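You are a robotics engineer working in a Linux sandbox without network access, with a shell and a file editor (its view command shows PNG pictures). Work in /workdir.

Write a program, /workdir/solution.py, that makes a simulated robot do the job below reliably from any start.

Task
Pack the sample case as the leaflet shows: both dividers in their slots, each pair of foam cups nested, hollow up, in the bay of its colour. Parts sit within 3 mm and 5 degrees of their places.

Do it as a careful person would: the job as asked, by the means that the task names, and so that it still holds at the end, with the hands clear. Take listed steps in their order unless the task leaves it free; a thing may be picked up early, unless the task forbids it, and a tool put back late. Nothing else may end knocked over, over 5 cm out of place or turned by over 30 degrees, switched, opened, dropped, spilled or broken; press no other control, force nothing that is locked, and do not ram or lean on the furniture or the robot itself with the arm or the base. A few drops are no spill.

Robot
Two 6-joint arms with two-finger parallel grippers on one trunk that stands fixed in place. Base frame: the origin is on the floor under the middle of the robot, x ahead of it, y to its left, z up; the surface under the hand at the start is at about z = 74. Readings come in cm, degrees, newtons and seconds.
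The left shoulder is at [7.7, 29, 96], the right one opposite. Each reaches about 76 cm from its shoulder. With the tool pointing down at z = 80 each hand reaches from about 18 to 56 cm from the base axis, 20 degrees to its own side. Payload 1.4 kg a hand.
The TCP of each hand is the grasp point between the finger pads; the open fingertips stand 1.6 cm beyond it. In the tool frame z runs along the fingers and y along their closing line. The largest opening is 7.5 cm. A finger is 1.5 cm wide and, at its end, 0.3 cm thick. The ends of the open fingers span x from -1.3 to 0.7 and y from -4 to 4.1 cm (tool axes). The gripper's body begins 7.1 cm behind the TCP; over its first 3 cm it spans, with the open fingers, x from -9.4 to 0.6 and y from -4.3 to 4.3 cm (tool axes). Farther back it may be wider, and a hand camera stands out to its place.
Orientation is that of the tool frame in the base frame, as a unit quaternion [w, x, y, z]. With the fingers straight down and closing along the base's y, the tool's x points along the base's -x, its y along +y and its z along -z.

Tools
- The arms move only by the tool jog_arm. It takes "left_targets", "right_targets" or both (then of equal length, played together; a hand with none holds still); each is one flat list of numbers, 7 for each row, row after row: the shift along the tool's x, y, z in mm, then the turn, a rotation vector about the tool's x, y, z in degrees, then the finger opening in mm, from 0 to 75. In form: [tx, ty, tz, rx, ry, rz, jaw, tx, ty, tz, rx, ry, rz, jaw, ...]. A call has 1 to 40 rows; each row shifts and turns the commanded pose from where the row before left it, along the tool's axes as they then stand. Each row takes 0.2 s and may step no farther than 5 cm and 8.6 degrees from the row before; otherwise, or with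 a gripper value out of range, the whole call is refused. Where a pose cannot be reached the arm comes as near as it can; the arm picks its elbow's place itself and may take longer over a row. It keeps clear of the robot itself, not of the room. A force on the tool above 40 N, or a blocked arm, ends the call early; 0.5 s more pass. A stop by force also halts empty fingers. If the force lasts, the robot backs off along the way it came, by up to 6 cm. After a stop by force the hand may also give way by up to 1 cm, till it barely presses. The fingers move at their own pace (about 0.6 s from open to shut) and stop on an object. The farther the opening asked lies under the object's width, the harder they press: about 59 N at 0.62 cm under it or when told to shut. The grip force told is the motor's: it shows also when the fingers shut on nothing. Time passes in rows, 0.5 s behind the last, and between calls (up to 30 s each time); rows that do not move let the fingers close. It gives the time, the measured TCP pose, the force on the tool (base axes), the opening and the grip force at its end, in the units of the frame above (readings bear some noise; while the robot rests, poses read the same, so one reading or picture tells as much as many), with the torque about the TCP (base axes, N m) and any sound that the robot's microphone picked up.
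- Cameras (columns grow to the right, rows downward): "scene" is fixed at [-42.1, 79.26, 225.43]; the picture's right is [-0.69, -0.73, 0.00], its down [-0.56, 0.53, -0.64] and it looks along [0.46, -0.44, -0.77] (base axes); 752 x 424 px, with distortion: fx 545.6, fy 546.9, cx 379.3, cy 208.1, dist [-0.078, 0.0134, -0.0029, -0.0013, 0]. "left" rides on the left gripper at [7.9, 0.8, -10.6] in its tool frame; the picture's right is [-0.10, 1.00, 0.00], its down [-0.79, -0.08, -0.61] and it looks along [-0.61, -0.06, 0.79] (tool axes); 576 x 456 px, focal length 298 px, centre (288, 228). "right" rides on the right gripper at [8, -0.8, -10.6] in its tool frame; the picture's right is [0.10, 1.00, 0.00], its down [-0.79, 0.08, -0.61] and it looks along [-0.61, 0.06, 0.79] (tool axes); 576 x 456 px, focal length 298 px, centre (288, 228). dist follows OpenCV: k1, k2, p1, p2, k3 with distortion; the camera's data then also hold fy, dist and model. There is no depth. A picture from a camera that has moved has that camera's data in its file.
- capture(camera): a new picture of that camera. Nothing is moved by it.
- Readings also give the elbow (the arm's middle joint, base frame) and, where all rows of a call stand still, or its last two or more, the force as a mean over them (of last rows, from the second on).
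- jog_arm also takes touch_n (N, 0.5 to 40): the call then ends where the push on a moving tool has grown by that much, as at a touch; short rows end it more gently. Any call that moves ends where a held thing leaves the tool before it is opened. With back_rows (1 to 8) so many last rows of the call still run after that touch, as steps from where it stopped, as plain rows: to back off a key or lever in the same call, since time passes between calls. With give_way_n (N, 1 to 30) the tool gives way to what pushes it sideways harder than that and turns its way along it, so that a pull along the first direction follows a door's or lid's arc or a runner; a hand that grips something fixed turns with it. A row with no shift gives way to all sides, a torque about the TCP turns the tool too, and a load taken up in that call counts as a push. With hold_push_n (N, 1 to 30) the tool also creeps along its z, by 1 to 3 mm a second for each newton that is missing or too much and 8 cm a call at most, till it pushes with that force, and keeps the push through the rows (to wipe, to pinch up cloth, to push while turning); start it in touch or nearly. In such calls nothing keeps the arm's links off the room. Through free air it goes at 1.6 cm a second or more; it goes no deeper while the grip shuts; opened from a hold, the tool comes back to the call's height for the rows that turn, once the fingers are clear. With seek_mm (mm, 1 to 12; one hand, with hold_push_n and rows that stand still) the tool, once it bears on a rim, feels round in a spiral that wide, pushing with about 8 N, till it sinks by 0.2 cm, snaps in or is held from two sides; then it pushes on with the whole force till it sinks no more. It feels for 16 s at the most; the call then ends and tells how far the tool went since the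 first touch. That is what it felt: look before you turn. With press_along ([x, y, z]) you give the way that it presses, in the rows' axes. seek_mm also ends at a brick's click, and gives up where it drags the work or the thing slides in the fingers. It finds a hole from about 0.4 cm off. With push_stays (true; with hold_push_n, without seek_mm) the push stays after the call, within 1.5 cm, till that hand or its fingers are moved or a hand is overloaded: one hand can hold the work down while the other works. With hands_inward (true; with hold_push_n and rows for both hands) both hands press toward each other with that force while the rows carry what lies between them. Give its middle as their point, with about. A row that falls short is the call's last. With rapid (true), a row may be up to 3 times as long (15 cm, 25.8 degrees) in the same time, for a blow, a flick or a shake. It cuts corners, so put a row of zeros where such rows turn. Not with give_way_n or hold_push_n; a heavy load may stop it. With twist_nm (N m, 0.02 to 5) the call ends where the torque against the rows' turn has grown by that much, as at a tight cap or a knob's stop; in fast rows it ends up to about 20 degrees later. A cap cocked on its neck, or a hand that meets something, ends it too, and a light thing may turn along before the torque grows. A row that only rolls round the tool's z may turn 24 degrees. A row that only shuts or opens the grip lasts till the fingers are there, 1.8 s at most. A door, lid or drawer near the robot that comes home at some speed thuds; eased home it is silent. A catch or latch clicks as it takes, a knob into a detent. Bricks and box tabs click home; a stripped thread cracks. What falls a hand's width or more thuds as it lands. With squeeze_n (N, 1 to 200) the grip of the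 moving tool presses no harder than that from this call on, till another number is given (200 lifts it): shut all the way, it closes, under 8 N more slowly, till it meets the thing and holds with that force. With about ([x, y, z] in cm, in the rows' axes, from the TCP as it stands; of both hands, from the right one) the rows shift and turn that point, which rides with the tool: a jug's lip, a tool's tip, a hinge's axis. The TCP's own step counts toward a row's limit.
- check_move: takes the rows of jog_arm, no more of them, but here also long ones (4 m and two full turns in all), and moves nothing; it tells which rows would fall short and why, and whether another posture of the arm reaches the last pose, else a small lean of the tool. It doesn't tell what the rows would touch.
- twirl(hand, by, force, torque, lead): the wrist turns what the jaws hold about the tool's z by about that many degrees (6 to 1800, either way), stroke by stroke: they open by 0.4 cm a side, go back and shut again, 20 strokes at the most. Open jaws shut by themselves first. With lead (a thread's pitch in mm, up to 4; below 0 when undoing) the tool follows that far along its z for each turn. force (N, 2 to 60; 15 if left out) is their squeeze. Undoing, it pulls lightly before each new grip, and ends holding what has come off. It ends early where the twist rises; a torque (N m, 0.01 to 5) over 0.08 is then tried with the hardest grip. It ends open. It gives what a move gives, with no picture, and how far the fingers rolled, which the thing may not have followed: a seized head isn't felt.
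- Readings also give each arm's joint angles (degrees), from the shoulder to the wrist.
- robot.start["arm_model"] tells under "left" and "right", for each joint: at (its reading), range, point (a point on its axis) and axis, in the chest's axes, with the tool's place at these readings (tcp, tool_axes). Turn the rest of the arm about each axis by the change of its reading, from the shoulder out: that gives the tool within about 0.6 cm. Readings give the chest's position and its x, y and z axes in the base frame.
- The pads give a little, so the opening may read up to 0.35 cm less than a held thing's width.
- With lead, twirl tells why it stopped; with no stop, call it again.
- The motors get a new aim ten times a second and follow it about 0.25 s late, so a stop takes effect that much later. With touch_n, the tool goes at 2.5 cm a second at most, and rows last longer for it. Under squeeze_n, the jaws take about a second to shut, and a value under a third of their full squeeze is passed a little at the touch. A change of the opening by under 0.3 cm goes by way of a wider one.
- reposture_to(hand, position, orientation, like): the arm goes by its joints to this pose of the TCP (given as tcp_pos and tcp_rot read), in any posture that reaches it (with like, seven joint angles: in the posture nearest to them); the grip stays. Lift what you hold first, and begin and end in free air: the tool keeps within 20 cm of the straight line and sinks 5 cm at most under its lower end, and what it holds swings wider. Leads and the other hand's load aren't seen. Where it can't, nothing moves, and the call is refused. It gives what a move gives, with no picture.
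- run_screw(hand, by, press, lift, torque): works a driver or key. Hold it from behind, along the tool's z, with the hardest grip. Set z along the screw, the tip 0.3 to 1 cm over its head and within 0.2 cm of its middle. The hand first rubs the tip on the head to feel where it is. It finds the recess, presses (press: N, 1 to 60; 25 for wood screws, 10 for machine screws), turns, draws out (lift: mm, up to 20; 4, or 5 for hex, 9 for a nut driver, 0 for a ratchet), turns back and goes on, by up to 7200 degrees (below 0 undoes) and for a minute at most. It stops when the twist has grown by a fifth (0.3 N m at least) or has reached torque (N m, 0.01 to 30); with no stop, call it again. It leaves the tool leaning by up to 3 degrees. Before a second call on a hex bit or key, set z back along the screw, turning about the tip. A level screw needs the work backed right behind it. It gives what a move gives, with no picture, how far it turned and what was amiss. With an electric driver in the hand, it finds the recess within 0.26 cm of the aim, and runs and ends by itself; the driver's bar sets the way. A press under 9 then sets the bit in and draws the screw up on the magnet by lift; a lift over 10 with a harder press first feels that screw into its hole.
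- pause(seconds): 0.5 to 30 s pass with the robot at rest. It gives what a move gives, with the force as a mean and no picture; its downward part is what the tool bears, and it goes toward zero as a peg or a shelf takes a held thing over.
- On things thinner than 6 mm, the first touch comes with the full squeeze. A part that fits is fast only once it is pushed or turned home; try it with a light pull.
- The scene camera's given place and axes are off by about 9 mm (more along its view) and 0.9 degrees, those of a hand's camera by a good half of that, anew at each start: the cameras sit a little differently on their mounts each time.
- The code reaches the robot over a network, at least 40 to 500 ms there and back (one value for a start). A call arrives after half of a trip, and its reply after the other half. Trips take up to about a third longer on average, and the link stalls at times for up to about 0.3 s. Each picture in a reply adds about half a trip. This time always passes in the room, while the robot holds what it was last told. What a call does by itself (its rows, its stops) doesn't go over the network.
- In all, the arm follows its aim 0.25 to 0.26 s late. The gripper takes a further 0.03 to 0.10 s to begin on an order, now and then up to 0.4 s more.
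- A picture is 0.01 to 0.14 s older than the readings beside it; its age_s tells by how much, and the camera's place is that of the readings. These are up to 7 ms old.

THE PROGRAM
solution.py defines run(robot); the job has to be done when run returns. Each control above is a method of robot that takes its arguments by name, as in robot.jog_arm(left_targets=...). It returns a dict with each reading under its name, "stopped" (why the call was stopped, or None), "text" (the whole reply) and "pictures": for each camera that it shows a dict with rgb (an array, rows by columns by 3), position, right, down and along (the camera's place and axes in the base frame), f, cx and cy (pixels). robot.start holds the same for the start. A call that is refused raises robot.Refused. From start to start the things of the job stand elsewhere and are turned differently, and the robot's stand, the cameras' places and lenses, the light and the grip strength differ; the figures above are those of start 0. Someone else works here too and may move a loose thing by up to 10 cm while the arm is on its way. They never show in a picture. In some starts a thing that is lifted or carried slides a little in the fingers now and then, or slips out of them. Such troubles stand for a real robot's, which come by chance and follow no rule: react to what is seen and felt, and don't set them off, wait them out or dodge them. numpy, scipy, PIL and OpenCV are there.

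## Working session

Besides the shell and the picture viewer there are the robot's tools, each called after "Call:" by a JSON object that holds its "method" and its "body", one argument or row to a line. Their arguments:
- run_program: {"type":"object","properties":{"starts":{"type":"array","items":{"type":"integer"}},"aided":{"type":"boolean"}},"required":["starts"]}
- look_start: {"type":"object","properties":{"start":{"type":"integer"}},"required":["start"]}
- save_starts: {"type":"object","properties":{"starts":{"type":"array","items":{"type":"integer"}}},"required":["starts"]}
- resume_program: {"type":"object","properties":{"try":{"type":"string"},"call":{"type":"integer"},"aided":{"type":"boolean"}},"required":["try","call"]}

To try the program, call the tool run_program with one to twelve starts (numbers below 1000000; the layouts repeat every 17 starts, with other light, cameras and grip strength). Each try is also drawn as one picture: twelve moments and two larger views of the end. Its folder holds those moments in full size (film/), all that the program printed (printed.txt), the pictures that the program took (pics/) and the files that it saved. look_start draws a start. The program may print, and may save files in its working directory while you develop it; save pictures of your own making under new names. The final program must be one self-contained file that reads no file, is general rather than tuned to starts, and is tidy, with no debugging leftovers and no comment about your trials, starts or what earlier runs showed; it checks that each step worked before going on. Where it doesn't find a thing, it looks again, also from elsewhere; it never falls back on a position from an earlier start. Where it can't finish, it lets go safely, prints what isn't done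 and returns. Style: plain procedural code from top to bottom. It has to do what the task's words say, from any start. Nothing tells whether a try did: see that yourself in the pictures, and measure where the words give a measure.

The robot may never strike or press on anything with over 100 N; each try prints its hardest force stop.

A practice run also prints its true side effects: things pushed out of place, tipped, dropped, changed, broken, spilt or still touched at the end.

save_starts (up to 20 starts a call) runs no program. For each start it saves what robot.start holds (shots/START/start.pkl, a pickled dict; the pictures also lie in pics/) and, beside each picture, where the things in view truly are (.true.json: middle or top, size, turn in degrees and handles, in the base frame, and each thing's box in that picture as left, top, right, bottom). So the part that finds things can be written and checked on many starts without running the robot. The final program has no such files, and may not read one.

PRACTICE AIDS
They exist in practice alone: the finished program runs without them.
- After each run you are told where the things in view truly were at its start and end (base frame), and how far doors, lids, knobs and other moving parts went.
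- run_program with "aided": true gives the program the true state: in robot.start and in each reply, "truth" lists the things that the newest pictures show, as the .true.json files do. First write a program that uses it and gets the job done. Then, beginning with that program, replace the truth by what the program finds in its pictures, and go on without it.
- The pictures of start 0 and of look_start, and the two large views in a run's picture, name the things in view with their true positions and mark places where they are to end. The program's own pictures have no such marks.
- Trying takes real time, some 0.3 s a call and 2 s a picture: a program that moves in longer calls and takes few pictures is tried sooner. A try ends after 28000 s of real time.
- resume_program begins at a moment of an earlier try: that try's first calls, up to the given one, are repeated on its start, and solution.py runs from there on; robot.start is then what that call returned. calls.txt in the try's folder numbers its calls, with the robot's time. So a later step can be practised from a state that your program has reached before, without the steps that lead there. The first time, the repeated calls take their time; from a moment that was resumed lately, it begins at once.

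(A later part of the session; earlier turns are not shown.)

```bash
cd /workdir/dev; cat p1_math.py p2_move.py p3_shapes.py p4_see.py
```

```text
"""Pack the sample case: two crossed dividers, then a nested pair of foam cups in each bay.

Lengths are in cm and angles in degrees. Poses are 4 x 4 matrices in the robot's base frame, with z counted from the
board. Most pose functions take whole arrays of poses.
"""
import itertools

import cv2
import numpy as np
from scipy.optimize import least_squares
from scipy.spatial.transform import Rotation

HANDS = ('left', 'right')
UP = np.array([0.0, 0.0, 1.0])
BOARD_HEIGHT = 74.8


class Trouble(Exception):
    """A step could not be done as planned."""


# ---------------------------------------------------------------- poses

def length(v):
    return np.linalg.norm(v, axis=-1)


def unit(v):
    return np.asarray(v, float) / (length(v)[..., None] + 1e-12)


def wrap(angle, half=180.0):
    return (angle + half) % (2 * half) - half


def stack(*columns):
    return np.stack(np.broadcast_arrays(*columns), axis=-1).astype(float)


def grid(*values):
    """Every combination of the values, as one array for each."""
    return [a.ravel() for a in np.meshgrid(*values, indexing='ij')]


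def turn(x=0.0, y=0.0, z=0.0):
    """Pose that turns by the rotation vector (x, y, z)."""
    v = np.radians(stack(x, y, z))
    return pose(Rotation.from_rotvec(v.reshape(-1, 3)).as_matrix().reshape(v.shape + (3,)))


def shift(x=0.0, y=0.0, z=0.0):
    return pose(np.eye(3), stack(x, y, z))


def pose(R, p=(0, 0, 0)):
    R, p = np.asarray(R, float), np.asarray(p, float)
    T = np.zeros(np.broadcast_shapes(R.shape[:-2], p.shape[:-1]) + (4, 4))
    T[..., :3, :3], T[..., :3, 3], T[..., 3, 3] = R, p, 1
    return T


def inverse(T):
    return np.linalg.inv(T)


def apply(T, points):
    origin = T[:3, 3] if T.ndim == 2 else T[..., None, :3, 3]
    return np.asarray(points, float) @ T[..., :3, :3].swapaxes(-1, -2) + origin


def nudged(T, step):
    """T shifted by step[:3] and turned about its own origin by step[3:], in the outer frame's axes."""
    step = np.asarray(step, float)
    R = turn(*np.moveaxis(step[..., 3:], -1, 0))[..., :3, :3]
    return pose(R @ T[..., :3, :3], T[..., :3, 3] + step[..., :3])


def offset(T, origin):
    """The step for which nudged(origin, step) is T."""
    R = T[..., :3, :3] @ origin[..., :3, :3].swapaxes(-1, -2)
    angles = np.degrees(Rotation.from_matrix(R.reshape(-1, 3, 3)).as_rotvec()).reshape(R.shape[:-1])
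    return np.concatenate([T[..., :3, 3] - origin[..., :3, 3], angles], axis=-1)


def apart(A, B):
    """Distance and angle between two poses."""
    step = offset(A, B)
    return length(step[..., :3]), length(step[..., 3:])


def square(R):
    u, _, vt = np.linalg.svd(np.asarray(R, float))
    return u @ vt


def heading(T):
    return np.degrees(np.arctan2(T[..., 1, 0] - T[..., 0, 1], T[..., 0, 0] + T[..., 1, 1]))


def tilt_of(T):
    return np.degrees(np.arccos(np.clip(T[..., 2, 2], -1, 1)))


def levelled(T, z=0.0):
    return shift(T[0, 3], T[1, 3], z) @ turn(z=heading(T))


def tool_at(x, y, z, yaw=0.0, pitch=0.0):
    """Fingers down, with the camera looking toward the heading yaw; pitch swings the fingers that way."""
    return shift(x, y, z) @ turn(z=yaw) @ turn(y=180 - np.asarray(pitch))


# ---------------------------------------------------------------- the arms

# What an arm's readings miss: joint zeros (6), place and tilt of its base (5), sag of the wrist (2) and the camera's
# seat (6), with the spreads to expect before anything is seen.
FLAW_USUAL = np.array([0, 0.6, 0, 0, 0, 0, 0, 0, 0.1, 0, -0.7, 0.4, 0.75, 0, 0, 0, 0, 0, 0])
FLAW_SPREAD = np.array([1.5, 1, 1, 3.5, 2.5, 2.5, 1.5, 1.5, 1.5, 0.7, 0.7, 0.2, 0.2, 0.5, 0.5, 0.5, 0.6, 0.6, 0.6])


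def read_pose(reply, hand):
    w, x, y, z = reply[hand + '_tcp_rot']
    return pose(Rotation.from_quat([x, y, z, w]).as_matrix(), reply[hand + '_tcp_pos'] - BOARD_HEIGHT * UP)


def camera_pose(picture):
    axes = square(np.array([picture['right'], picture['down'], picture['along']]).T)
    return pose(axes, picture['position'] - BOARD_HEIGHT * UP)


def make_arm(robot, hand):
    """Link lengths and joint limits from the arm model, and the arm's state."""
    start = robot.start
    model = start['arm_model'][hand]
    joints = [0, 1, 3, 4, 5, 6]
    chest = start['chest position'] - BOARD_HEIGHT * UP
    point = np.array(model['point'], float)[joints] + chest
    axis = np.array(model['axis'], float)[joints]
    tool = pose(square(np.array(model['tool_axes']).T), model['tcp'] + chest)
    wrist = point[4] + axis[4] * ((point[5] - point[4]) @ axis[4])
    side = unit(axis[1])
    arm = dict(robot=robot, hand=hand, side=1 if hand == 'left' else -1,
               base=np.r_[point[0, :2], point[1, 2]], reach=(point[1] - point[0]) @ np.cross(side, UP),
               links=length([point[2] - point[1], point[3] - point[2], wrist - point[3]]),
               wrist=apply(inverse(tool), wrist), flaws=FLAW_USUAL.copy(), read=read_pose(start, hand),
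               jaw=75.0, width=start[hand + '_gripper_width'], thing=None, held=None)
    sign = np.sign([axis[0, 2], 1, 1, 1, axis[4] @ np.cross(wrist - point[3], side), -axis[5] @ tool[:3, 2]])
    zero = np.array(model['at'])[joints] - sign * posture(arm, tool)
    arm['limits'] = np.sort((np.array(model['range'])[joints] - zero[:, None]) * sign[:, None], axis=1)
    arm['limits'][1:3, 0] = np.maximum(arm['limits'][1:3, 0], [-42, 15])
    arm['seat'] = inverse(arm['read']) @ camera_pose(start['pictures'][hand])
    return arm


def posture(arm, T):
    """Joint angles (base, shoulder, elbow, wrist pitch, wrist yaw, roll) for a tool pose as it is read."""
    R = T[..., :3, :3]
    wrist = T[..., :3, 3] + R @ arm['wrist'] - arm['base']
    upper, fore, last = arm['links']
    swing = np.arctan2(wrist[..., 1], wrist[..., 0])
    local = np.cos(swing)[..., None] * R[..., 0, :] + np.sin(swing)[..., None] * R[..., 1, :]
    across = np.cos(swing)[..., None] * R[..., 1, :] - np.sin(swing)[..., None] * R[..., 0, :]
    pitch = np.arctan2(local[..., 2], R[..., 2, 2]) % (2 * np.pi)
    back = np.cos(pitch)[..., None] * local - np.sin(pitch)[..., None] * R[..., 2, :]
    r = length(wrist[..., :2]) - arm['reach'] - last * np.sin(pitch)
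    h = wrist[..., 2] - last * np.cos(pitch)
    elbow = np.arccos(np.clip((r * r + h * h - upper ** 2 - fore ** 2) / (2 * upper * fore), -1, 1))
    shoulder = np.arctan2(r, h) - np.arctan2(fore * np.sin(elbow), upper + fore * np.cos(elbow))
    return wrap(np.degrees(stack(swing, shoulder, elbow, pitch - shoulder - elbow,
                                 np.arcsin(np.clip(across[..., 2], -1, 1)), np.arctan2(back[..., 1], back[..., 0]))))


def skeleton(arm, q):
    """At joint angles q: the tool pose, the places of elbow, forearm's end and wrist, and the two wrist axes."""
    q = np.radians(q)
    out = stack(np.cos(q[..., 0]), np.sin(q[..., 0]), 0)
    side = stack(-out[..., 1], out[..., 0], 0)
    angles = np.cumsum(q[..., 1:4], axis=-1)[..., None]
    links = np.sin(angles) * out[..., None, :] + np.cos(angles) * UP
    places = (arm['base'] + arm['reach'] * out)[..., None, :] + np.cumsum(links * arm['links'][:, None], axis=-2)
    last, yaw, roll = links[..., 2, :], q[..., 4:5], q[..., 5:6]
    back = np.cross(side, last)
    y = np.cos(yaw) * side - np.sin(yaw) * last
    R = np.stack([np.cos(roll) * back - np.sin(roll) * y, np.sin(roll) * back + np.cos(roll) * y,
                  np.cos(yaw) * last + np.sin(yaw) * side], axis=-1)
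    return pose(R, places[..., 2, :] - R @ arm['wrist']), places, np.stack([side, -back], axis=-2)


def joint_room(arm, read):
    """Degrees left to the nearest joint limit; below zero where the pose cannot be reached."""
    q = posture(arm, read)
    return np.minimum(q - arm['limits'][:, 0], arm['limits'][:, 1] - q).min(-1)


def mounting(arm):
    return nudged(pose(np.eye(3), arm['base']), np.r_[arm['flaws'][6:11], 0]) @ pose(np.eye(3), -arm['base'])


def true_tool(arm, read=None):
    """Where the tool really is when it is read at the given pose (by default: now)."""
    read = arm['read'] if read is None else read
    q = posture(arm, read)
    _, places, axes = skeleton(arm, q)
    lever = apply(read, [[-3.5, 0, -11]]) - places[..., 1:, :]
    q[..., 3:5] += 0.1 * arm['flaws'][11:13] * np.cross(lever, axes)[..., 2]
    return mounting(arm) @ skeleton(arm, q + arm['flaws'][:6])[0]


def camera_seat(arm):
    """The camera's true pose in the tool frame."""
    return nudged(np.eye(4), arm['flaws'][13:]) @ arm['seat']


def reading_for(arm, T):
    """The pose that is read when the tool really is at T."""
    wanted = posture(arm, inverse(mounting(arm)) @ T)
    q = wanted - arm['flaws'][:6]
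    q = q + wanted - posture(arm, inverse(mounting(arm)) @ true_tool(arm, skeleton(arm, q)[0]))
    return np.where((wanted[..., 2] > 10)[..., None, None], skeleton(arm, q)[0], shift(z=500))


# ---------------------------------------------------------------- moving

def rows_for(arm, poses):
    """The rows that lead from each pose to the next."""
    rows = offset(inverse(poses[:-1]) @ poses[1:], np.eye(4)) * [10, 10, 10, 1, 1, 1]
    return np.c_[rows, np.full(len(rows), arm['jaw'])]


def jog(arm, path=(), jaw=None, rest=0, **options):
    """Play poses (as they are to be read) as rows, counted from the present reading. Tells why it stopped, if so."""
    hand = arm['hand']
    if jaw is not None:
        arm['jaw'] = float(jaw)
    poses = np.array([arm['read'], *path])
    if len(path) and joint_room(arm, poses[1:]).min() < min(0.0, joint_room(arm, poses[0]) - 0.5):
        raise Trouble('a pose is out of reach')
    rows = rows_for(arm, np.concatenate([poses, poses[[-1] * rest]]))
    for k in range(0, len(rows), 40):
        reply = arm['robot'].jog_arm(**{hand + '_targets': rows[k:k + 40].ravel().tolist()}, **options)
        arm.update(read=read_pose(reply, hand), width=reply[hand + '_gripper_width'])
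        if reply['stopped']:
            return reply['stopped']
    return None


def robot_agrees(arm, path):
    """Whether the robot would follow the poses all the way; it shuns its own body."""
    poses = np.array([arm['read'], *path[::-(1 + len(path) // 41)][::-1]])
    try:
        reply = arm['robot'].check_move(**{arm['hand'] + '_targets': rows_for(arm, poses).ravel().tolist()})
    except arm['robot'].Refused:
        return False
    if 'fall short' in reply['text']: log('   CHECK', reply['text'][:150], posture(arm, poses[-1]))
    return 'fall short' not in reply['text']


def straight(A, B, step=1.5):
    """Poses along the straight way from A to B, B included."""
    distance, angle = apart(A, B)
    count = int(np.ceil(max(distance / step, angle / min(3 * step, 6), 1)))
    return nudged(A, np.arange(1, count + 1)[:, None] / count * offset(B, A))


def sweep(arm, postures, step=3.0):
    """Poses that lead evenly through the given joint angles, gently at both ends."""
    fine = np.vstack([np.linspace(a, b, 20) for a, b in zip(postures, postures[1:])])
    poses = skeleton(arm, fine)[0]
    distance, angle = apart(poses[1:], poses[:-1])
    gone = np.r_[0, np.cumsum(np.maximum(distance / step, angle / (2.2 * step)) + 1e-6)]
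    speed = np.ones(int(np.ceil(gone[-1])) + 1)
    speed[[0, -1]] = 0.5
    marks = np.cumsum(speed) / speed.sum() * gone[-1]
    return skeleton(arm, stack(*[np.interp(marks, gone, joint) for joint in fine.T]))[0]


def slide(arm, T, step=1.5, **options):
    """Move the true tool straight to T."""
    return jog(arm, reading_for(arm, straight(true_tool(arm), T, step)), **options)


def settle(arm, T, within=0.06, lever=8.0, tries=5):
    """Work against the joints' friction until the true tool rests at T; errors of angle count at the given lever."""
    for gain in np.linspace(0.9, 0.6, tries):
        miss = offset(reading_for(arm, T), arm['read'])
        if max(length(miss[:3]), np.radians(length(miss[3:])) * lever) < within:
            return
        jog(arm, straight(arm['read'], nudged(arm['read'], gain * miss), 1.0), rest=1)


def set_jaw(arm, opening, **options):
    jog(arm, jaw=opening, rest=3, **options)


# ---------------------------------------------------------------- shapes
# The case's frame lies under its middle, x pointing away from the robot. A cup's lies under its foot, x along the
# stripe. A divider's lies at its middle, x along it and z upward as it is packed.

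CASE_OUT, CASE_IN, CASE_TOP, FLOOR = 11.78, 11.42, 5.0, 0.42
BAY, CARD, DISC, DISC_SHIFT = 5.79, 4.51, 3.07, 1.09
BAYS = BAY * stack(*grid([1, -1], [1, -1]), 0)
BAY_NAMES = ('black', 'pink', 'beige', 'white')
WALLS = [(turn(z=90 * k) @ shift(11.6, 0, 2.5), np.array([0.2, CASE_OUT, 2.5])) for k in range(4)]
RIBS = [(turn(z=90 * k) @ shift(11, 0, 2.4), np.array([0.4, 0.6, 2.4])) for k in range(4)]
PLATE = np.array([11.25, 0.15, 2.2])
CUP_OUTSIDE = np.array([[1.06, -0.05], [2.78, 0.66], [3.98, 1.68], [4.82, 2.91], [5.01, 3.69]])
CUP_INSIDE = np.array([[0.0, 0.6], [1.43, 0.65], [2.7, 1.17], [3.9, 2.12], [4.87, 3.47]])
CUP_RADIUS, CUP_TOP = CUP_OUTSIDE[-1]
CUP_BALL, STRIPE, NESTED = 5.42, 0.5, 0.64
# Sections of a finger: z, its two edges in x, and its inner and outer face beyond the jaws' opening.
FINGER = np.array([[1.58, -0.3, 0.62, 0.0, 0.2], [-1.3, -3.2, 0.62, 0.1, 0.65], [-3.5, -5.8, 0.62, 0.2, 1.6],
                   [-4.7, -9.7, 0.62, 0.25, 2.15], [-6.0, -9.9, 0.62, 0.3, 2.4]])
TIP = FINGER[0, 0]


def ring(radius, z, count):
    a = np.arange(count) * 2 * np.pi / count
    return stack(radius * np.cos(a), radius * np.sin(a), z)


def corners(half):
    return stack(*grid([-1, 1], [-1, 1], [-1, 1])) * half


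def edge(a, b, side, step=0.5):
    """Samples of a straight edge as rows of point, direction, and the way to its marked (bright or inner) side."""
    a, b = np.asarray(a, float), np.asarray(b, float)
    n = max(1, int(length(b - a) / step))
    t = (np.arange(n)[:, None] + 0.5) / n
    return np.c_[a + t * (b - a), np.tile(unit(b - a), (n, 1)), np.tile(side, (n, 1))]


def moved_edges(T, edges):
    R = T[:3, :3]
    return np.c_[apply(T, edges[:, :3]), edges[:, 3:6] @ R.T, edges[:, 6:9] @ R.T]


def fourfold(edges):
    return np.vstack([moved_edges(turn(z=90 * k), edges) for k in range(4)])


def circle(radius, z, count, side):
    """Samples of a level circle like those of edge(), marked outward (1) or inward (-1)."""
    out = ring(1, 0, count)
    return np.c_[radius * out + z * UP, np.cross(UP, out), side * out]


def floor_edges():
    """The borders of the four cards in the case and of the colour discs on them."""
    card = fourfold(edge([CARD, -4.2, 0], [CARD, 4.2, 0], [-1, 0, 0]))
    disc = moved_edges(shift(DISC_SHIFT), circle(DISC, 0, 32, 1))
    return np.vstack([moved_edges(shift(x, y, FLOOR + 0.04), np.vstack([card, disc])) for x, y, _ in BAYS])


def finger_section(z, width, side):
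    """The four corners of a finger's cross-section at tool height z."""
    x0, x1, inner, outer = [np.interp(-z, -FINGER[:, 0], FINGER[:, k]) for k in range(1, 5)]
    return np.array([[x, side * (width / 2 + y), z] for x in (x0, x1) for y in (inner, outer)])


FLOOR_EDGES = floor_edges()
OUTER_RIM = fourfold(edge([CASE_OUT, -11.3, CASE_TOP], [CASE_OUT, 11.3, CASE_TOP], [-1, 0, 0]))
INNER_RIM = fourfold(edge([CASE_IN, -11, CASE_TOP], [CASE_IN, 11, CASE_TOP], [1, 0, 0]))
CUP_RIM = circle(CUP_RADIUS, CUP_TOP, 80, -1)
CUP_HULL = np.vstack([ring(r, z, int(7 * r) * 2) for r, z in CUP_OUTSIDE])
SKIN = {'cup': np.vstack([ring(r, z, int(5 * r)) for r, z in CUP_OUTSIDE[[0, 2, 4]]]),
        'divider': stack(*grid(np.linspace(-1, 1, 24), [0], [-1, 0, 1])) * PLATE}


# ---------------------------------------------------------------- pictures

GREY = np.ones(3) / 3
COLOUR_AXES = np.array([GREY, [1.0, -1.0, 0.0], [0.4, 0.4, -0.8]])


def project(view, points):
    c = apply(inverse(view['pose']), points)
    return c[..., :2] / np.maximum(c[..., 2:], 0.5) * view['f'] + view['centre']


def sample(image, uv):
    flat = np.asarray(uv, np.float32).reshape(-1, uv.shape[-2], 2)
    values = cv2.remap(image, flat[..., 0], flat[..., 1], cv2.INTER_LINEAR, borderMode=cv2.BORDER_REPLICATE)
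    return values.reshape(uv.shape[:-1] + image.shape[2:])


def make_view(world, arm, picture):
    """A hand camera's picture with its true pose and the mask of the pixels that the hands leave free."""
    read = camera_pose(picture) @ inverse(arm['seat'])
    view = dict(image=cv2.GaussianBlur(picture['rgb'].astype(np.float32), (0, 0), 0.7), f=picture['f'], read=read,
                centre=np.array([picture['cx'], picture['cy']]) - 0.5, pose=true_tool(arm, read) @ camera_seat(arm),
                discs=arm.get('discs'))
    mask = np.zeros(picture['rgb'].shape[:2], np.uint8)
    mask[[0, -1]] = mask[:, [0, -1]] = 1
    for each in world['arms']:
        T = true_tool(each, read if each is arm else None)
        pieces = [np.vstack([finger_section(z, each['width'], side) for z in pair])
                  for side in (-1, 1) for pair in zip(FINGER[:-1, 0], FINGER[1:, 0])]
        pieces.append(corners([5.3, 4.6, 2.3]) + [-4.6, 0, -8])
        for piece in pieces:
            points = apply(T, piece)
            if each is arm or apply(inverse(view['pose']), points)[:, 2].min() > 2:
                cv2.fillConvexPoly(mask, cv2.convexHull(np.round(project(view, points)).astype(np.int32)), 1)
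    view['free'] = (1 - cv2.dilate(mask, np.ones((7, 7), np.uint8))).astype(np.float32)
    return view


def look(world, arm):
    return make_view(world, arm, arm['robot'].capture(camera=arm['hand'])['pictures'][arm['hand']])


def place_of(thing, case=None):
    """Where a thing is taken to be now; it may ride with a hand or with the case, for which a pose can be given."""
    carrier = thing['carrier']
    if carrier is None:
        return thing['pose']
    return (true_tool(carrier) if 'hand' in carrier else carrier['pose'] if case is None else case) @ thing['pose']


def put(thing, T, carrier=None):
    thing.update(carrier=carrier, pose=np.eye(4))
    thing['pose'] = inverse(place_of(thing)) @ T


def solids(world, without=(), case=None):
    """The known things as boxes (pose, half size) and cups (pose)."""
    case = world['case']['pose'] if case is None else case
    boxes = [] if case is None else [(case @ T, half) for T, half in WALLS + RIBS]
    things = [t for t in world['things'] if t['pose'] is not None and not any(t is other for other in without)]
    boxes += [(place_of(t, case), PLATE) for t in things if t['kind'] == 'divider']
    return boxes, [place_of(t, case) for t in things if t['kind'] == 'cup']


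def in_sight(view, points, boxes=(), cups=()):
    """Which points are in the picture, and not behind a hand, a box or a cup."""
    eye = view['pose'][:3, 3]
    seen = ((points - eye) @ view['pose'][:3, 2] > 2) & (sample(view['free'], project(view, points)) > 0.9)
    for T, half in boxes:
        a = apply(inverse(T), points)
        t = (np.array([-1, 1])[:, None, None] * (half - 0.03) - a) / (apply(inverse(T), eye) - a + 1e-9)
        near, far = t.min(0).max(1), t.max(0).min(1)
        seen &= (near > far) | (far < 0) | (near > 1)
    for T in cups:
        a = apply(inverse(T), points)
        d = apply(inverse(T), eye) - a + 1e-9
        for radius, z in CUP_OUTSIDE[1:]:
            t = (z - a[:, 2]) / d[:, 2]
            seen &= (t < 0) | (t > 1) | (length(a[:, :2] + t[:, None] * d[:, :2]) > radius + 0.15)
    return seen


def visible(view, edges, boxes=(), cups=()):
    return edges[in_sight(view, edges[:, :3], boxes, cups)] if len(edges) else edges


def tone(rgb):
    """Brightness (logarithmic) and two tints, scaled so that shading counts little."""
    c = rgb @ COLOUR_AXES.T
    return np.concatenate([0.5 * np.log(c[..., :1] + 20), 1.5 * c[..., 1:] / (c[..., :1] + 30)], axis=-1)


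def match_edges(view, edges, reach, key=None, inside=None):
    """The picture's edge next to each sample: a rise of the colour mix `key` toward the marked side, or else any
    change of colour, the more readily where the marked side has the tone `inside`."""
    uv = project(view, edges[:, :3])
    along = unit(project(view, edges[:, :3] + 0.01 * edges[:, 3:6]) - uv)
    normal = np.c_[-along[:, 1], along[:, 0]]
    normal[((project(view, edges[:, :3] + 0.01 * edges[:, 6:9]) - uv) * normal).sum(1) < 0] *= -1
    s = np.arange(-reach - 2, reach + 2.01, 0.5)
    line = uv[:, None] + s[:, None] * normal[:, None]
    profile = sum(sample(view['image'], line + k * along[:, None]) for k in (-1.2, 0, 1.2)) / 3
    slope = (profile[:, 2:] - profile[:, :-2]) / (profile.mean((1, 2))[:, None, None] + 20)
    slope = length(slope @ COLOUR_AXES.T) if key is None else slope @ key
    before, here, after = slope[:, 2:-4], slope[:, 3:-3], slope[:, 4:-2]
    s = s[4:-4]
    score = np.sqrt(np.clip(here, 0, 0.1)) * ((here >= after) & (here > before) & (here > 0.015))
    score = score * np.exp(-(s / reach) ** 2)
    if inside is not None:
        score = score / (1 + (length(tone(profile[:, 8:]) - inside) / 0.2) ** 2)
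    i, k = np.arange(len(uv)), score.argmax(1)
    a, b, c = before[i, k], here[i, k], after[i, k]
    return s[k] + 0.25 * (a - c) / np.minimum(a - 2 * b + c, -1e-6), normal, score[i, k] > 0


def loose(distance, angle):
    """Weight that lets a pose stray by about these cm and degrees (numbers or triples)."""
    return np.diag(1 / np.r_[np.broadcast_to(distance, 3), np.broadcast_to(angle, 3)])


def hinged(T, frame, distance, angle):
    """Like loose, for a thing at T, but counted at the origin of `frame` and along its axes."""
    lever = np.radians(np.cross(np.eye(3), frame[:3, 3] - T[:3, 3])).T
    axes = frame[:3, :3].T
    return loose(distance, angle) @ np.block([[axes, axes @ lever], [np.zeros((3, 3)), axes]])


def fit_edges(T, views, outline, reaches, weight):
    """Refine the pose T so that outline(T, view, reach), a list of (edges, key, inside), lies on the pictures' edges.
    `weight` ties it to where it began. Gives the pose, the information in it, the count and the share of the samples
    that were met, and that share for the direction in which it is least."""
    expected, tie = T, weight.T @ weight
    for reach in reaches:
        rows = [np.zeros((0, 9))]
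        for view in views:
            for edges, key, inside in outline(T, view, reach):
                if len(edges):
                    miss, normal, found = match_edges(view, edges, reach, key, inside)
                    c = apply(inverse(view['pose']), edges[:, :3])
                    pull = np.c_[normal, -(normal * c[:, :2]).sum(1) / c[:, 2]] * view['f'] / c[:, 2:]
                    pull = pull @ view['pose'][:3, :3].T
                    rows.append(np.c_[pull, np.radians(np.cross(edges[:, :3] - T[:3, 3], pull)),
                                      np.where(found, miss, 1e3), edges[:, 3:5]])
        slopes, misses, directions = np.split(np.vstack(rows), [6, 7], axis=1)
        misses, step = misses[:, 0], np.zeros(6)
        for scale in np.array([0.5, 0.35, 0.25, 0.2, 0.2]) * max(reach, 2.5):
            trust = (misses < 1e3) / (1 + ((misses - slopes @ step) / scale) ** 2) / max(1, reach / 3) ** 2
            information = slopes.T @ (slopes * trust[:, None])
            step = np.linalg.solve(information + tie, slopes.T @ (trust * misses) + tie @ offset(expected, T))
        T = nudged(T, step)
    met = np.abs(misses - slopes @ step) < np.maximum(0.6, 0.03 * length(slopes[:, :3]))
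    ratio = np.linalg.solve(directions.T @ directions + 8 * np.eye(2), directions[met].T @ directions[met] + 5 * np.eye(2))
    return dict(pose=T, information=information, count=met.sum(), share=met.sum() / max(len(met), 1),
                least=np.linalg.eigvals(ratio).real.min())


def search(view, layers, yaws, count, span=48, cell=0.4):
    """The likeliest level poses (z = 0) of a shape, given as layers of edges that each lie at one height."""
    slopes = [cv2.Sobel(tone(view['image']).astype(np.float32), -1, *order) / 8 for order in ((1, 0), (0, 1))]
    ahead = view['pose'][:3, 3] + 25 * view['pose'][:3, :3] @ [0, -0.4, 1]
    steps = np.arange(-span, span, cell)
    x, y = np.meshgrid(ahead[0] + steps, ahead[1] + steps)
    scores = np.zeros((len(yaws),) + x.shape, np.float32)
    for edges in layers:
        points = stack(x, y, edges[0, 2])
        uv = project(view, points)
        du, dv = [sample(slope, uv) for slope in slopes]
        gx, gy = [du * d[..., :1] + dv * d[..., 1:] for d in np.gradient(uv, axis=(1, 0))]
        power = (du ** 2 + dv ** 2).sum(-1)
        field = ((gx + 1j * gy) ** 2).sum(-1) / ((gx ** 2 + gy ** 2).sum(-1) + 1e-12) * power / (power + 0.012 ** 2)
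        field *= sample(view['free'], uv) * ((points - view['pose'][:3, 3]) @ view['pose'][:3, 2] > 5)
        for score, yaw in zip(scores, yaws):
            turned = moved_edges(turn(z=yaw), edges)
            middle = int(np.abs(turned[:, :2]).max() / cell) + 3
            kernel = np.zeros((2 * middle + 1,) * 2, complex)
            column, row = np.round(turned[:, :2].T / cell).astype(int) + middle
            np.add.at(kernel, (row, column), -(turned[:, 3] + 1j * turned[:, 4]) ** 2)
            for part in (np.real, np.imag):
                score += cv2.filter2D(part(field).astype(np.float32), -1, cv2.GaussianBlur(part(kernel), (0, 0), 0.8))
    best, which, found = scores.max(0), scores.argmax(0), []
    for _ in range(count):
        k = np.unravel_index(best.argmax(), best.shape)
        found.append((float(best[k]), shift(x[k], y[k]) @ turn(z=yaws[which[k]])))
        best[np.hypot(x - x[k], y - y[k]) < 2] = -np.inf
    return found


# ---------------------------------------------------------------- the case

def fit_case(world, view, T, reaches, weight):
    """Fit the case by its cards, its rim and the tops of the dividers that are packed."""
    def outline(T, view, reach):
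        hiding = solids(world, case=T)
        parts = [(visible(view, moved_edges(T, edges), *hiding), key, None) for edges, key in
                 ((FLOOR_EDGES, GREY), (INNER_RIM, GREY), (OUTER_RIM, GREY if reach > 2 else None))]
        for thing in world['things'][:2]:
            if thing['packed']:
                edges = divider_edges(place_of(thing, T), view)
                edges = edges[edges[:, 2] > T[2, 3] + FLOOR + 2 * PLATE[2] - 0.15]
                parts.append((visible(view, edges, *hiding), DIVIDERS[thing['name']]['key'] if reach > 2 else None, None))
        return parts
    return fit_edges(T, [view], outline, reaches, weight)


def disc_tones(view, T):
    """The tone of the colour disc in each bay of the empty case, or NaN where it does not show."""
    tones = np.full((len(BAYS), 3), np.nan)
    for k, bay in enumerate(BAYS):
        points = apply(T, ring(2, FLOOR, 16) + bay + [DISC_SHIFT, 0, 0])
        points = points[in_sight(view, points, [(T @ wall, half) for wall, half in WALLS])]
        if len(points) > 8:
            tones[k] = np.median(tone(sample(view['image'], project(view, points))), axis=0)
    return tones


def search_case(world, view, aim_error):
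    """The best fit of the case anywhere in the picture; the camera's aim may be off by aim_error degrees."""
    guesses = []
    for x, y in set(itertools.product((-aim_error, 0, aim_error), repeat=2)):
        aimed = nudged(view['pose'], [0, 0, 0, x, y, 0])
        for score, T in search(dict(view, pose=aimed), [FLOOR_EDGES, np.vstack([OUTER_RIM, INNER_RIM])], np.arange(-36, 37, 4), 3):
            guesses.append((score, view['pose'] @ inverse(aimed) @ T))
    guesses.sort(key=lambda guess: -guess[0])
    weight = loose([2, 2, 0.3 + aim_error], [0.5 + aim_error, 0.5 + aim_error, 4])
    fits = [fit_case(world, view, T, (10, 7, 5, 3, 2, 2), weight) for _, T in guesses[:5]]
    return max(fits, key=lambda fit: fit['count'] * fit['share'])
```

```bash
cd /workdir/dev; cat p5_plan.py p6_calib.py
```

```text
# ---------------------------------------------------------------- keeping clear

# Balls (x, y, z, radius) around the gripper's body, the wrist and the camera, in the tool frame.
HAND_BALLS = np.array([[x, y, z, 2.0] for x in (-8.4, -4.6, -0.9) for y in (-3.3, 0, 3.3) for z in (-7.6, -9)]
                      + [[-4.4, 0, -11.5, 4], [-4.4, 0, -14, 4], [-4.4, 0, -16.6, 4.5],
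                         [2, 0, -11.5, 2], [5, 0, -11.5, 2], [8.3, 0, -11.2, 3]])
PLATFORM = (shift(4.3, 0, 7.9), np.array([12, 44, 3.2]))
# The space kept free for the leaflet behind the case and for the room's walls beside the table, from the case.
SURROUNDINGS = [(shift(13.5, 0, -0.8) @ turn(y=24) @ shift(10, 0, 14), np.array([10, 35, 17.5])),
                (shift(0, 88, 0), np.array([90, 20, 90])), (shift(0, -88, 0), np.array([90, 20, 90]))]
CLUTTER_TOP = 5.5


def partner(world, arm):
    return next(each for each in world['arms'] if each is not arm)


def arm_balls(arm, T):
    """Centres and radii of balls that cover the hand's body and the arm's links at the true tool pose T."""
    _, places, axes = skeleton(arm, posture(arm, inverse(mounting(arm)) @ T))
    shares = np.array([[0, 0.5, 0.5], [0, 1, 0], [0.25, 0.75, 0], [0.5, 0.5, 0], [0.75, 0.25, 0], [1, 0, 0]])
    links = np.concatenate([shares @ places, places[..., 2:, :] + 4.2 * axes[..., 1:, :]], axis=-2)
    links = links @ mounting(arm)[:3, :3].T + mounting(arm)[:3, 3]
    return (np.concatenate([apply(T, HAND_BALLS[:, :3]), links], axis=-2),
            np.r_[HAND_BALLS[:, 3], 5, 5, 5, 5, 5, 6.5, 4.5])


def finger_points(width):
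    heights = np.r_[np.arange(TIP, -1.6, -0.15), -2, -2.7, -3.5, -4.1, -4.7, -6]
    return np.vstack([finger_section(z, width, side) for z in heights for side in (-1, 1)])


def distance_to(points, boxes=(), cups=(), floor=0.0):
    """Signed distance from each point to the nearest solid; cups count as filled."""
    distance = points[..., 2] - floor
    for T, half in boxes:
        out = np.abs(apply(inverse(T), points)) - half
        distance = np.minimum(distance, length(np.maximum(out, 0)) + np.minimum(out.max(-1), 0))
    for T in cups:
        local = apply(inverse(T), points)
        distance = np.minimum(distance, np.maximum(length(local - CUP_BALL * UP) - CUP_BALL, local[..., 2] - CUP_TOP))
    return distance


def clearance(world, arm, T, width, touched=(), floor=0.0, load=None):
    """Least gap between the arm at each pose T and all that stands around. The fingers may meet the things `touched`;
    `load` are points in the tool frame that go along."""
    balls, radii = arm_balls(arm, T)
    fine = apply(T, finger_points(width) if load is None else np.vstack([finger_points(width), load]))
    fixed = [(world['platform'] @ PLATFORM[0], PLATFORM[1])] + [(world['home'] @ S, half) for S, half in SURROUNDINGS]
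    boxes, cups = solids(world, [arm['thing'], *touched])
    gap = distance_to(fine, boxes + fixed, cups, floor).min(-1)
    boxes, cups = solids(world, [arm['thing']])
    gap = np.minimum(gap, (distance_to(balls, boxes + fixed, cups, floor) - radii).min(-1))
    # The robot itself shuns its platform by the readings, not by the true pose.
    read = reading_for(arm, T)
    gap = np.minimum(gap, distance_to(apply(read, finger_points(width)[::5]), [PLATFORM], floor=-50).min(-1) + 0.3)
    as_read = distance_to(apply(read, HAND_BALLS[:, :3]), [PLATFORM], floor=-50) - HAND_BALLS[:, 3]
    return np.minimum(gap, as_read.min(-1) + 0.8)


def all_balls(arm, T):
    """Like arm_balls, with small balls on the fingers and on what they hold."""
    balls, radii = arm_balls(arm, T)
    points = finger_points(arm['width'])[::13]
    if arm['thing'] is not None:
        points = np.vstack([points, apply(arm['thing']['pose'], SKIN[arm['thing']['kind']][::2])])
    return np.concatenate([balls, apply(T, points)], axis=-2), np.r_[radii, np.ones(len(points))]


def partner_gap(world, arm, T, other_at=None):
    other = partner(world, arm)
    (near, radii), (far, far_radii) = all_balls(arm, T), all_balls(other, true_tool(other) if other_at is None else other_at)
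    return (length(near[..., None, :] - far) - radii[:, None] - far_radii).min((-1, -2)) - 2.5


def airborne_gap(world, arm, T):
    """Clearance of the arm with its load when it has to stay above everything on the table."""
    thing = arm['thing']
    load = None if thing is None else apply(thing['pose'], SKIN[thing['kind']])
    gap = clearance(world, arm, T, max(arm['width'], 1), floor=CLUTTER_TOP, load=load)
    return np.minimum(gap, partner_gap(world, arm, T)) - world['doubt']


def effort(arm, reads):
    return length((posture(arm, reads) - posture(arm, arm['read'])) * [1, 1, 1, 0.6, 0.6, 0.4])


def level_ways(arm, goal):
    """Rows of joint angles that carry the held thing straight to the goal without tipping it, turning either way."""
    hold = arm['thing']['pose']
    start, end = true_tool(arm, np.array([arm['read'], goal])) @ hold
    step = offset(end, start)
    ways = []
    for extra in (0, -360):
        steps = np.linspace(0, 1, 25)[:, None] * (step + np.r_[0, 0, 0, extra * unit(step[3:])])
        reads = reading_for(arm, nudged(start, steps) @ inverse(hold))
        if joint_room(arm, reads).min() > 1 and np.abs(np.diff(posture(arm, reads), axis=0)).max() < 30:
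            ways.append(posture(arm, reads))
    return ways


def routes(world, arm, goal):
    """One row of poses after another that takes the arm through free air to the pose `goal` as read."""
    ends = posture(arm, np.array([arm['read'], goal]))
    needed = min(0.6, airborne_gap(world, arm, true_tool(arm, np.array([arm['read'], goal]))).min() - 0.1)
    random = np.random.default_rng(0)
    ways = ([] if arm['thing'] is None else level_ways(arm, goal)) + [ends]
    for size in np.linspace(0.15, 1, 120):
        bend = size * (random.normal(size=6) * [10, 12, 15, 15, 15, 10] - [0, 20, 0, 0, 0, 0])
        inner = np.linspace(*ends, 7)[[1, 5]] + bend
        ways.append(np.vstack([ends[0], np.clip(inner, arm['limits'][:, 0] + 3, arm['limits'][:, 1] - 3), ends[1]]))
    for way in ways:
        path = sweep(arm, way)
        if airborne_gap(world, arm, true_tool(arm, path)).min() >= needed:
            yield path


def travel(world, arm, choices, jaw=None):
    """Go through free air to the first of the true tool poses that there is a way to. Tells whether there was one."""
    goals = reading_for(arm, np.reshape(choices, (-1, 4, 4)))
    for goal in goals[joint_room(arm, goals) > 0.5][:5]:
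        for path in itertools.islice(routes(world, arm, goal), 3):
            if robot_agrees(arm, path):
                stopped = jog(arm, path, jaw, rest=1)
                distance, angle = apart(goal, arm['read'])
                if stopped or distance > 1.5 or angle > 4:
                    raise Trouble(f"the {arm['hand']} arm did not get where it was sent ({stopped or 'it fell short'})")
                return True
    return False


def best_first(world, arm, poses, penalty=0.0, room=5.0):
    """Those of the poses in free air that the arm can take, the cheapest first."""
    reads = reading_for(arm, poses)
    cost = penalty + effort(arm, reads) / 100
    order = np.argsort(np.where(joint_room(arm, reads) > room, cost, np.inf))[:(joint_room(arm, reads) > room).sum()]
    for k in range(0, len(order), 60):
        some = poses[order[k:k + 60]]
        free = airborne_gap(world, arm, some) > 0.7
        if free.any():
            return some[free]
    return poses[:0]


def viewpoints(arm, target, distance, slant, yaw, twist=0.0):
    """Tool poses that show the target in the free upper part of the picture, slanting from above toward yaw."""
    ray = arm['seat'][:3, :3] @ unit([0, -0.4, 1])
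    aimed = tool_at(*target, yaw, slant - np.degrees(np.arctan2(-ray[0], ray[2])))
    back = np.multiply.outer(distance, ray) + arm['seat'][:3, 3]
    return aimed @ turn(*np.multiply.outer(ray, twist)) @ pose(np.eye(3), -back)


def park(world, arm):
    """Fold the arm out to its own side, clear of the other one's work."""
    if arm.get('parked') is not arm['read']:
        x, y, z, pitch = grid([20, 24], [34, 38, 42, 46], [20, 23], [5, 15])
        poses = tool_at(x, arm['side'] * y, z, arm['side'] * 2 * (y - 34), pitch)
        if not travel(world, arm, best_first(world, arm, poses, -y)):
            raise Trouble(f"the {arm['hand']} arm cannot get out of the way")
        arm['parked'] = arm['read']


def take_over(world, arm):
    park(world, partner(world, arm))


# ---------------------------------------------------------------- learning the arms' flaws from the case

def convincing(fit, count=120):
    return fit['share'] > 0.6 and fit['count'] > count


def sighting(arm, view, fit):
    """What one picture of the case says: the reading, the case as the camera saw it, and the weight of that."""
    spread = np.linalg.inv(fit['information'] + 1e-6 * np.eye(6)) + np.linalg.inv(loose(0.06, 0.12) ** 2)
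    return dict(arm=arm, read=view['read'], seen=inverse(view['pose']) @ fit['pose'],
                weight=np.linalg.cholesky(np.linalg.inv(spread)).T, discs=disc_tones(view, fit['pose']))


def calibrate(world, sightings):
    """Fit both arms' flaws and the case's place to the sightings. Gives the worst misfit, in standard deviations."""
    def adopt(values):
        world['case']['pose'] = shift(*values[:2]) @ turn(z=values[2])
        misfits = []
        for arm, flaws in zip(world['arms'], values[3:].reshape(2, -1)):
            arm['flaws'] = FLAW_USUAL + FLAW_SPREAD * flaws
            own = [s for s in sightings if s['arm'] is arm]
            if own:
                read, seen, weight = [np.array([s[key] for s in own]) for key in ('read', 'seen', 'weight')]
                miss = offset(true_tool(arm, read) @ camera_seat(arm) @ seen, world['case']['pose'])
                misfits.append(np.einsum('nij,nj->ni', weight, miss))
        return np.vstack(misfits)

    case = world['case']['pose']
    start = np.r_[case[:2, 3], heading(case), *[(arm['flaws'] - FLAW_USUAL) / FLAW_SPREAD for arm in world['arms']]]
    best = least_squares(lambda values: np.r_[adopt(values).ravel(), values[3:]], start, max_nfev=5).x
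    return np.abs(adopt(best)).max()


def first_sighting(world, arm):
    """Look for the case from one high viewpoint after another."""
    for x, y in itertools.product((44, 56, 34), (0, 18, -18)):
        distance, slant, yaw = grid([36, 40, 44], [25, 32, 39, 46], np.arange(-60, 61, 10))
        target = [x, y, 0] if world['case']['pose'] is None else world['case']['pose'][:3, 3] + [x - 44, y, 0]
        choices = best_first(world, arm, viewpoints(arm, target, distance, slant, yaw), (distance + slant) / 30)
        if not travel(world, arm, choices, jaw=0):
            continue
        view = look(world, arm)
        fit = search_case(world, view, 4)
        if convincing(fit, 250):
            if world['case']['pose'] is None:
                world['home'] = world['case']['pose'] = levelled(fit['pose'])
            return sighting(arm, view, fit)
    raise Trouble('the case is not to be seen')


def further_sighting(world, arm, sightings):
    """See the case from the posture that differs most from those so far."""
    distance, slant, yaw, twist = grid([24, 29, 34], [5, 18, 31, 44], np.arange(-180, 180, 15), [-40, -20, 0, 20, 40])
    poses = viewpoints(arm, world['case']['pose'][:3, 3], distance, slant, yaw, twist)
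    earlier = posture(arm, np.array([s['read'] for s in sightings if s['arm'] is arm]))
    novelty = length((posture(arm, poses)[:, None] - earlier) * [2, 1.5, 1, 1, 1, 0.5]).min(1)
    if not travel(world, arm, best_first(world, arm, poses, -np.minimum(novelty, 45 * len(earlier)), room=10)):
        return []
    view = look(world, arm)
    fit = fit_case(world, view, world['case']['pose'], (10, 7, 5, 3, 2, 2), loose(1.5, 3))
    if not convincing(fit, 200):
        fit = search_case(world, view, 3)
    return [sighting(arm, view, fit)] if convincing(fit, 200) else []


def learn_arms(world):
    """Calibrate both arms on the case; begin anew if the pictures disagree, as when the case is moved meanwhile."""
    for attempt in range(3):
        sightings = []
        for arm, count in zip(world['arms'] * 2, (6, 7, 1)):
            take_over(world, arm)
            for _ in range(count):
                known = sum(s['arm'] is arm for s in sightings)
                world['doubt'] = 2.5 if known < 3 else 1.0
                sightings += further_sighting(world, arm, sightings) if known else [first_sighting(world, arm)]
                misfit = calibrate(world, sightings)
                if attempt == 0 and misfit < 5:
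                    world['home'] = world['case']['pose']
                log('calib', arm['hand'], len(sightings), misfit, world['case']['pose'][:2, 3], heading(world['case']['pose']))
        if misfit < 5 and len(sightings) >= 11:
            left, right = [apply(mounting(arm), arm['base']) - arm['base'] for arm in world['arms']]
            world.update(doubt=0.0, platform=shift(*(left + right) / 2) @ turn(z=right[0] - left[0]))
            for arm in world['arms']:
                arm['discs'] = np.nanmedian([s['discs'] for s in sightings if s['arm'] is arm], axis=0)
            return
    raise Trouble('the pictures of the case do not agree with each other')


def make_world(robot):
    return dict(arms=[make_arm(robot, hand) for hand in HANDS], case=dict(pose=None), things=[], home=shift(38),
                platform=np.eye(4), doubt=2.5)
```

```bash
cd /workdir/dev; cat p7_find.py
```

```text
# ---------------------------------------------------------------- finding cups and dividers

# For each divider: the colour mix that rises toward it, its tint, and its heading in the case.
DIVIDERS = {'blue': dict(key=np.array([-0.7, -0.3, 1.0]), tint=[-0.5, -0.9], yaw=90),
            'yellow': dict(key=np.array([0.5, 0.5, -1.0]), tint=[0.25, 0.9], yaw=0)}


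def bowl_points(x, y):
    return stack(x, y, np.interp(np.hypot(x, y), *CUP_INSIDE.T))


def through_mouth(points, eye):
    """Which points inside a cup can be seen from the eye, both in the cup's frame."""
    rise = eye[..., 2:] - points[..., 2:]
    crossing = points + (eye - points) * (CUP_TOP - points[..., 2:]) / np.where(np.abs(rise) < 1e-6, 1e-6, rise)
    return (length(crossing[..., :2]) < CUP_RADIUS - 0.2) & (eye[..., 2] > CUP_TOP)


def cup_tone(view, T, boxes=(), cups=()):
    """The usual tone of the inside of a cup at T, or None where too little of it shows."""
    points = bowl_points(*np.vstack([ring(r, 0, 24) for r in (2, 3, 4)])[:, :2].T)
    points = apply(T, points[through_mouth(points, apply(inverse(T), view['pose'][:3, 3]))])
    points = points[in_sight(view, points, boxes, cups)] if len(points) else points
    return np.median(tone(sample(view['image'], project(view, points))), axis=0) if len(points) > 8 else None


def cup_edges(T, view):
    """A cup's rim, the outline of its wall and the borders of its stripe, as far as they face the eye."""
    eye = apply(inverse(T), view['pose'][:3, 3])
    uv = project(view, apply(T, CUP_HULL))
    hull = CUP_HULL[cv2.convexHull(uv.astype(np.float32), returnPoints=False)[:, 0]]
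    ahead = np.roll(hull, -1, 0) - hull
    long = length(ahead) > 0.9
    points = np.vstack([hull, hull[long] + ahead[long] / 2])
    outline = np.c_[points, unit(np.vstack([np.cross(UP, hull), ahead[long]])), 2.3 * UP - points]
    on_rim = points[:, 2] > CUP_TOP - 0.01
    rim = CUP_RIM if unit(eye - CUP_TOP * UP)[2] > 0.15 else outline[on_rim]
    stripe = []
    for side in (-1, 1):
        line = bowl_points(np.arange(-4.65, 4.7, 0.3), side * STRIPE)
        rows = np.c_[line, unit(np.gradient(line, axis=0)), np.tile([0, side, 0], (len(line), 1))]
        stripe.append(rows[through_mouth(line, eye)])
    return [moved_edges(T, edges) for edges in (rim, outline[points[:, 2] < 2.5], np.vstack(stripe))]


def fit_cup(world, views, T, weight, cup=None, reaches=(8, 6, 4, 3, 2, 2)):
    boxes, known = solids(world, [cup])
    cups = [other for other in known if length(other[:3, 3] - T[:3, 3]) > 5]
    nested = cup is not None and any(length(other[:3, 3] - T[:3, 3]) < 2.5 for other in known)

    def outline(T, view, reach):
        rim, wall, stripe = [visible(view, edges, boxes, cups) for edges in cup_edges(T, view)]
        inside = cup_tone(view, T, boxes, cups)
        return [(rim, None, inside), (stripe, None, inside)] + ([] if nested else [(wall, None, None)])
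    fit = fit_edges(T, views, outline, reaches, weight)
    fit['tone'] = cup_tone(views[0], fit['pose'], boxes, cups)
    fit['stripe'] = stripe_contrast(views[0], fit['pose'])
    return fit


def stripe_contrast(view, T):
    """How well the picture shows a stripe where a cup at T would have it."""
    x = np.arange(-4.2, 4.3, 0.6)
    lines = [bowl_points(x, y) for y in (0, -1, 1)]
    eye = apply(inverse(T), view['pose'][None, :3, 3])
    uv = [project(view, apply(T, line)) for line in lines]
    seen = through_mouth(lines[0], eye) & (sample(view['free'], uv[0]) > 0.9)
    middle, left, right = [tone(sample(view['image'], each)) for each in uv]
    contrast = np.minimum(length(middle - left), length(middle - right)) - 0.7 * length(left - right)
    return (np.clip(contrast, 0, 0.3) * seen).sum(-1) / (seen.sum(-1) + 2)


def good_cup(fit, count=45):
    return fit['share'] > 0.7 and fit['count'] > count and fit['stripe'] > 0.025 and fit['tone'] is not None


def cup_near(world, view, T, cup=None):
    """The best fit of a cup whose rim appears about where that of a level cup at T would."""
    tilt, toward, yaw = grid([0, 14, 28], np.radians(np.arange(0, 360, 45)), np.arange(0, 180, 4))
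    rim = shift(z=CUP_TOP - 0.4)
    poses = T @ rim @ turn(tilt * np.cos(toward), tilt * np.sin(toward)) @ turn(z=yaw) @ inverse(rim)
    contrast = stripe_contrast(view, poses)
    fits = []
    while len(fits) < 5 and contrast.max() > 0.015 and not any(good_cup(f) and f['share'] > 0.85 for f in fits):
        k = np.argmax(contrast * ((tilt == 0) | bool(fits)))
        fits.append(fit_cup(world, [view], poses[k], loose([2, 2, 0.7], [12, 12, 10]), cup))
        contrast[(tilt == tilt[k]) & ((toward == toward[k]) | (tilt == 0))] = 0
    return max(fits, key=lambda fit: fit['share'] * good_cup(fit), default=None)


def cups_in(world, view):
    """Fits of all the cups that stand in the picture."""
    found = []
    for score, T in search(view, [CUP_RIM], [0], 10):
        if score > 14 and all(length(T[:2, 3] - fit['pose'][:2, 3]) > 6 for fit in found):
            fit = cup_near(world, view, T)
            if fit and good_cup(fit) and -1.5 < fit['pose'][2, 3] < 5:
                found.append(fit)
    return found


def divider_edges(T, view):
    """The edges of a divider's outline and of its upper face, each marked toward the inside."""
    eye = apply(inverse(T), view['pose'][:3, 3])
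    upper = np.argmax(np.abs(T[2, :3]))
    pixels = 2 * PLATE[[1, 2, 1]] * np.abs(eye) / (eye @ eye) * view['f']
    facing = (np.abs(eye) > PLATE) & ((pixels > 7) | [True, upper == 1, True])
    edges = []
    for axis, a, b in itertools.permutations(range(3)):
        for sa, sb in itertools.product((-1, 1), repeat=2):
            front, beside = facing[a] and sa * eye[a] > 0, facing[b] and sb * eye[b] > 0
            if front and (not beside or a == upper and pixels[a] > 4):
                start = PLATE * (sa * np.eye(3)[a] + sb * np.eye(3)[b] - np.eye(3)[axis])
                step = (0.5, 0.1, 0.25)[axis]
                edges.append(edge(start, start + 2 * PLATE * np.eye(3)[axis], -sb * np.eye(3)[b], step))
    return moved_edges(T, np.vstack(edges))


def fit_divider(world, views, T, weight, divider, reaches=(10, 7, 5, 3, 2, 2)):
    boxes, cups = solids(world, [divider])

    def outline(T, view, reach):
        key = DIVIDERS[divider['name']]['key'] if reach > 2 else None
        return [(visible(view, divider_edges(T, view), boxes, cups), key, None)]
    return fit_edges(T, views, outline, reaches, weight)


def good_divider(fit, count=50):
    return fit['share'] > 0.7 and fit['count'] > count


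def divider_colour(view, divider):
    """How strongly each pixel has the divider's colour."""
    along = unit(DIVIDERS[divider['name']]['tint'])
    tint = tone(view['image'])[..., 1:] - view['discs'][3, 1:]
    return np.clip(tint @ along - 2 * np.abs(tint @ [along[1], -along[0]]) - 0.22, 0, 0.2).astype(np.float32)


def divider_in(world, view, divider):
    """The best fit of the divider, standing or lying with both its ends in the picture, or None."""
    colour = divider_colour(view, divider)
    fits = []
    for middle in (shift(z=PLATE[2]), shift(z=PLATE[1]) @ turn(x=90)):
        top = np.abs(middle[:3, :3] @ PLATE) * [[1, 1, 2], [-1, 1, 2], [-1, -1, 2], [1, -1, 2], [1, 1, 2]]
        outline = np.vstack([edge(a, b, UP) for a, b in zip(top, top[1:])])
        for score, T in search(dict(view, image=np.dstack([300 * colour] * 3)), [outline], np.arange(0, 180, 3), 3):
            if score < 10 or apply(inverse(world['home']), T[:3, 3])[0] > CASE_OUT + 2:
                continue
            T = T @ middle
            fit = fit_divider(world, [view], T, hinged(T, T, [1.5, 0.7, 0.3], [0.3, 0.5, 3]), divider)
            face = apply(fit['pose'], stack(*grid(np.linspace(-10.7, 10.7, 12), [0], [0.5, 2])))
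            seen = in_sight(view, face, *solids(world, [divider]))
            coloured = seen & (sample(colour, project(view, face)) > 0)
            if good_divider(fit) and coloured[:2].any() and coloured[-2:].any() and coloured.sum() > 0.6 * seen.sum():
                fits.append(fit)
    return max(fits, key=lambda fit: fit['count'] * fit['share'], default=None)


def measure_platform(world, views):
    """Find the dark front face of the robot's platform, under whose edge things may stand."""
    half = PLATFORM[1]
    edges = np.vstack([edge([half[0], -30, z], [half[0], 30, z], -np.sign(z) * UP, 0.4) for z in (half[2], -half[2])])
    expected = world['platform'] @ PLATFORM[0]
    fits = [fit_edges(shift(x) @ expected, [view], lambda T, view, _: [(visible(view, moved_edges(T, edges)), -GREY, None)],
                      (8, 5, 3, 2), loose([1, 0.01, 0.15], [0.2, 0.01, 1]))
            for view in views for x in np.arange(-2, 2.1, 0.5)]
    shifts, support = np.array([[fit['pose'][0, 3] - expected[0, 3], fit['count'] * fit['share']] for fit in fits]).T
    votes = support * (np.abs(shifts[:, None] - shifts) < 0.35)
    best = votes[votes.sum(1).argmax()]
    if best.sum() > 80:
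        world['platform'] = shift(np.average(shifts, weights=best)) @ world['platform']
```

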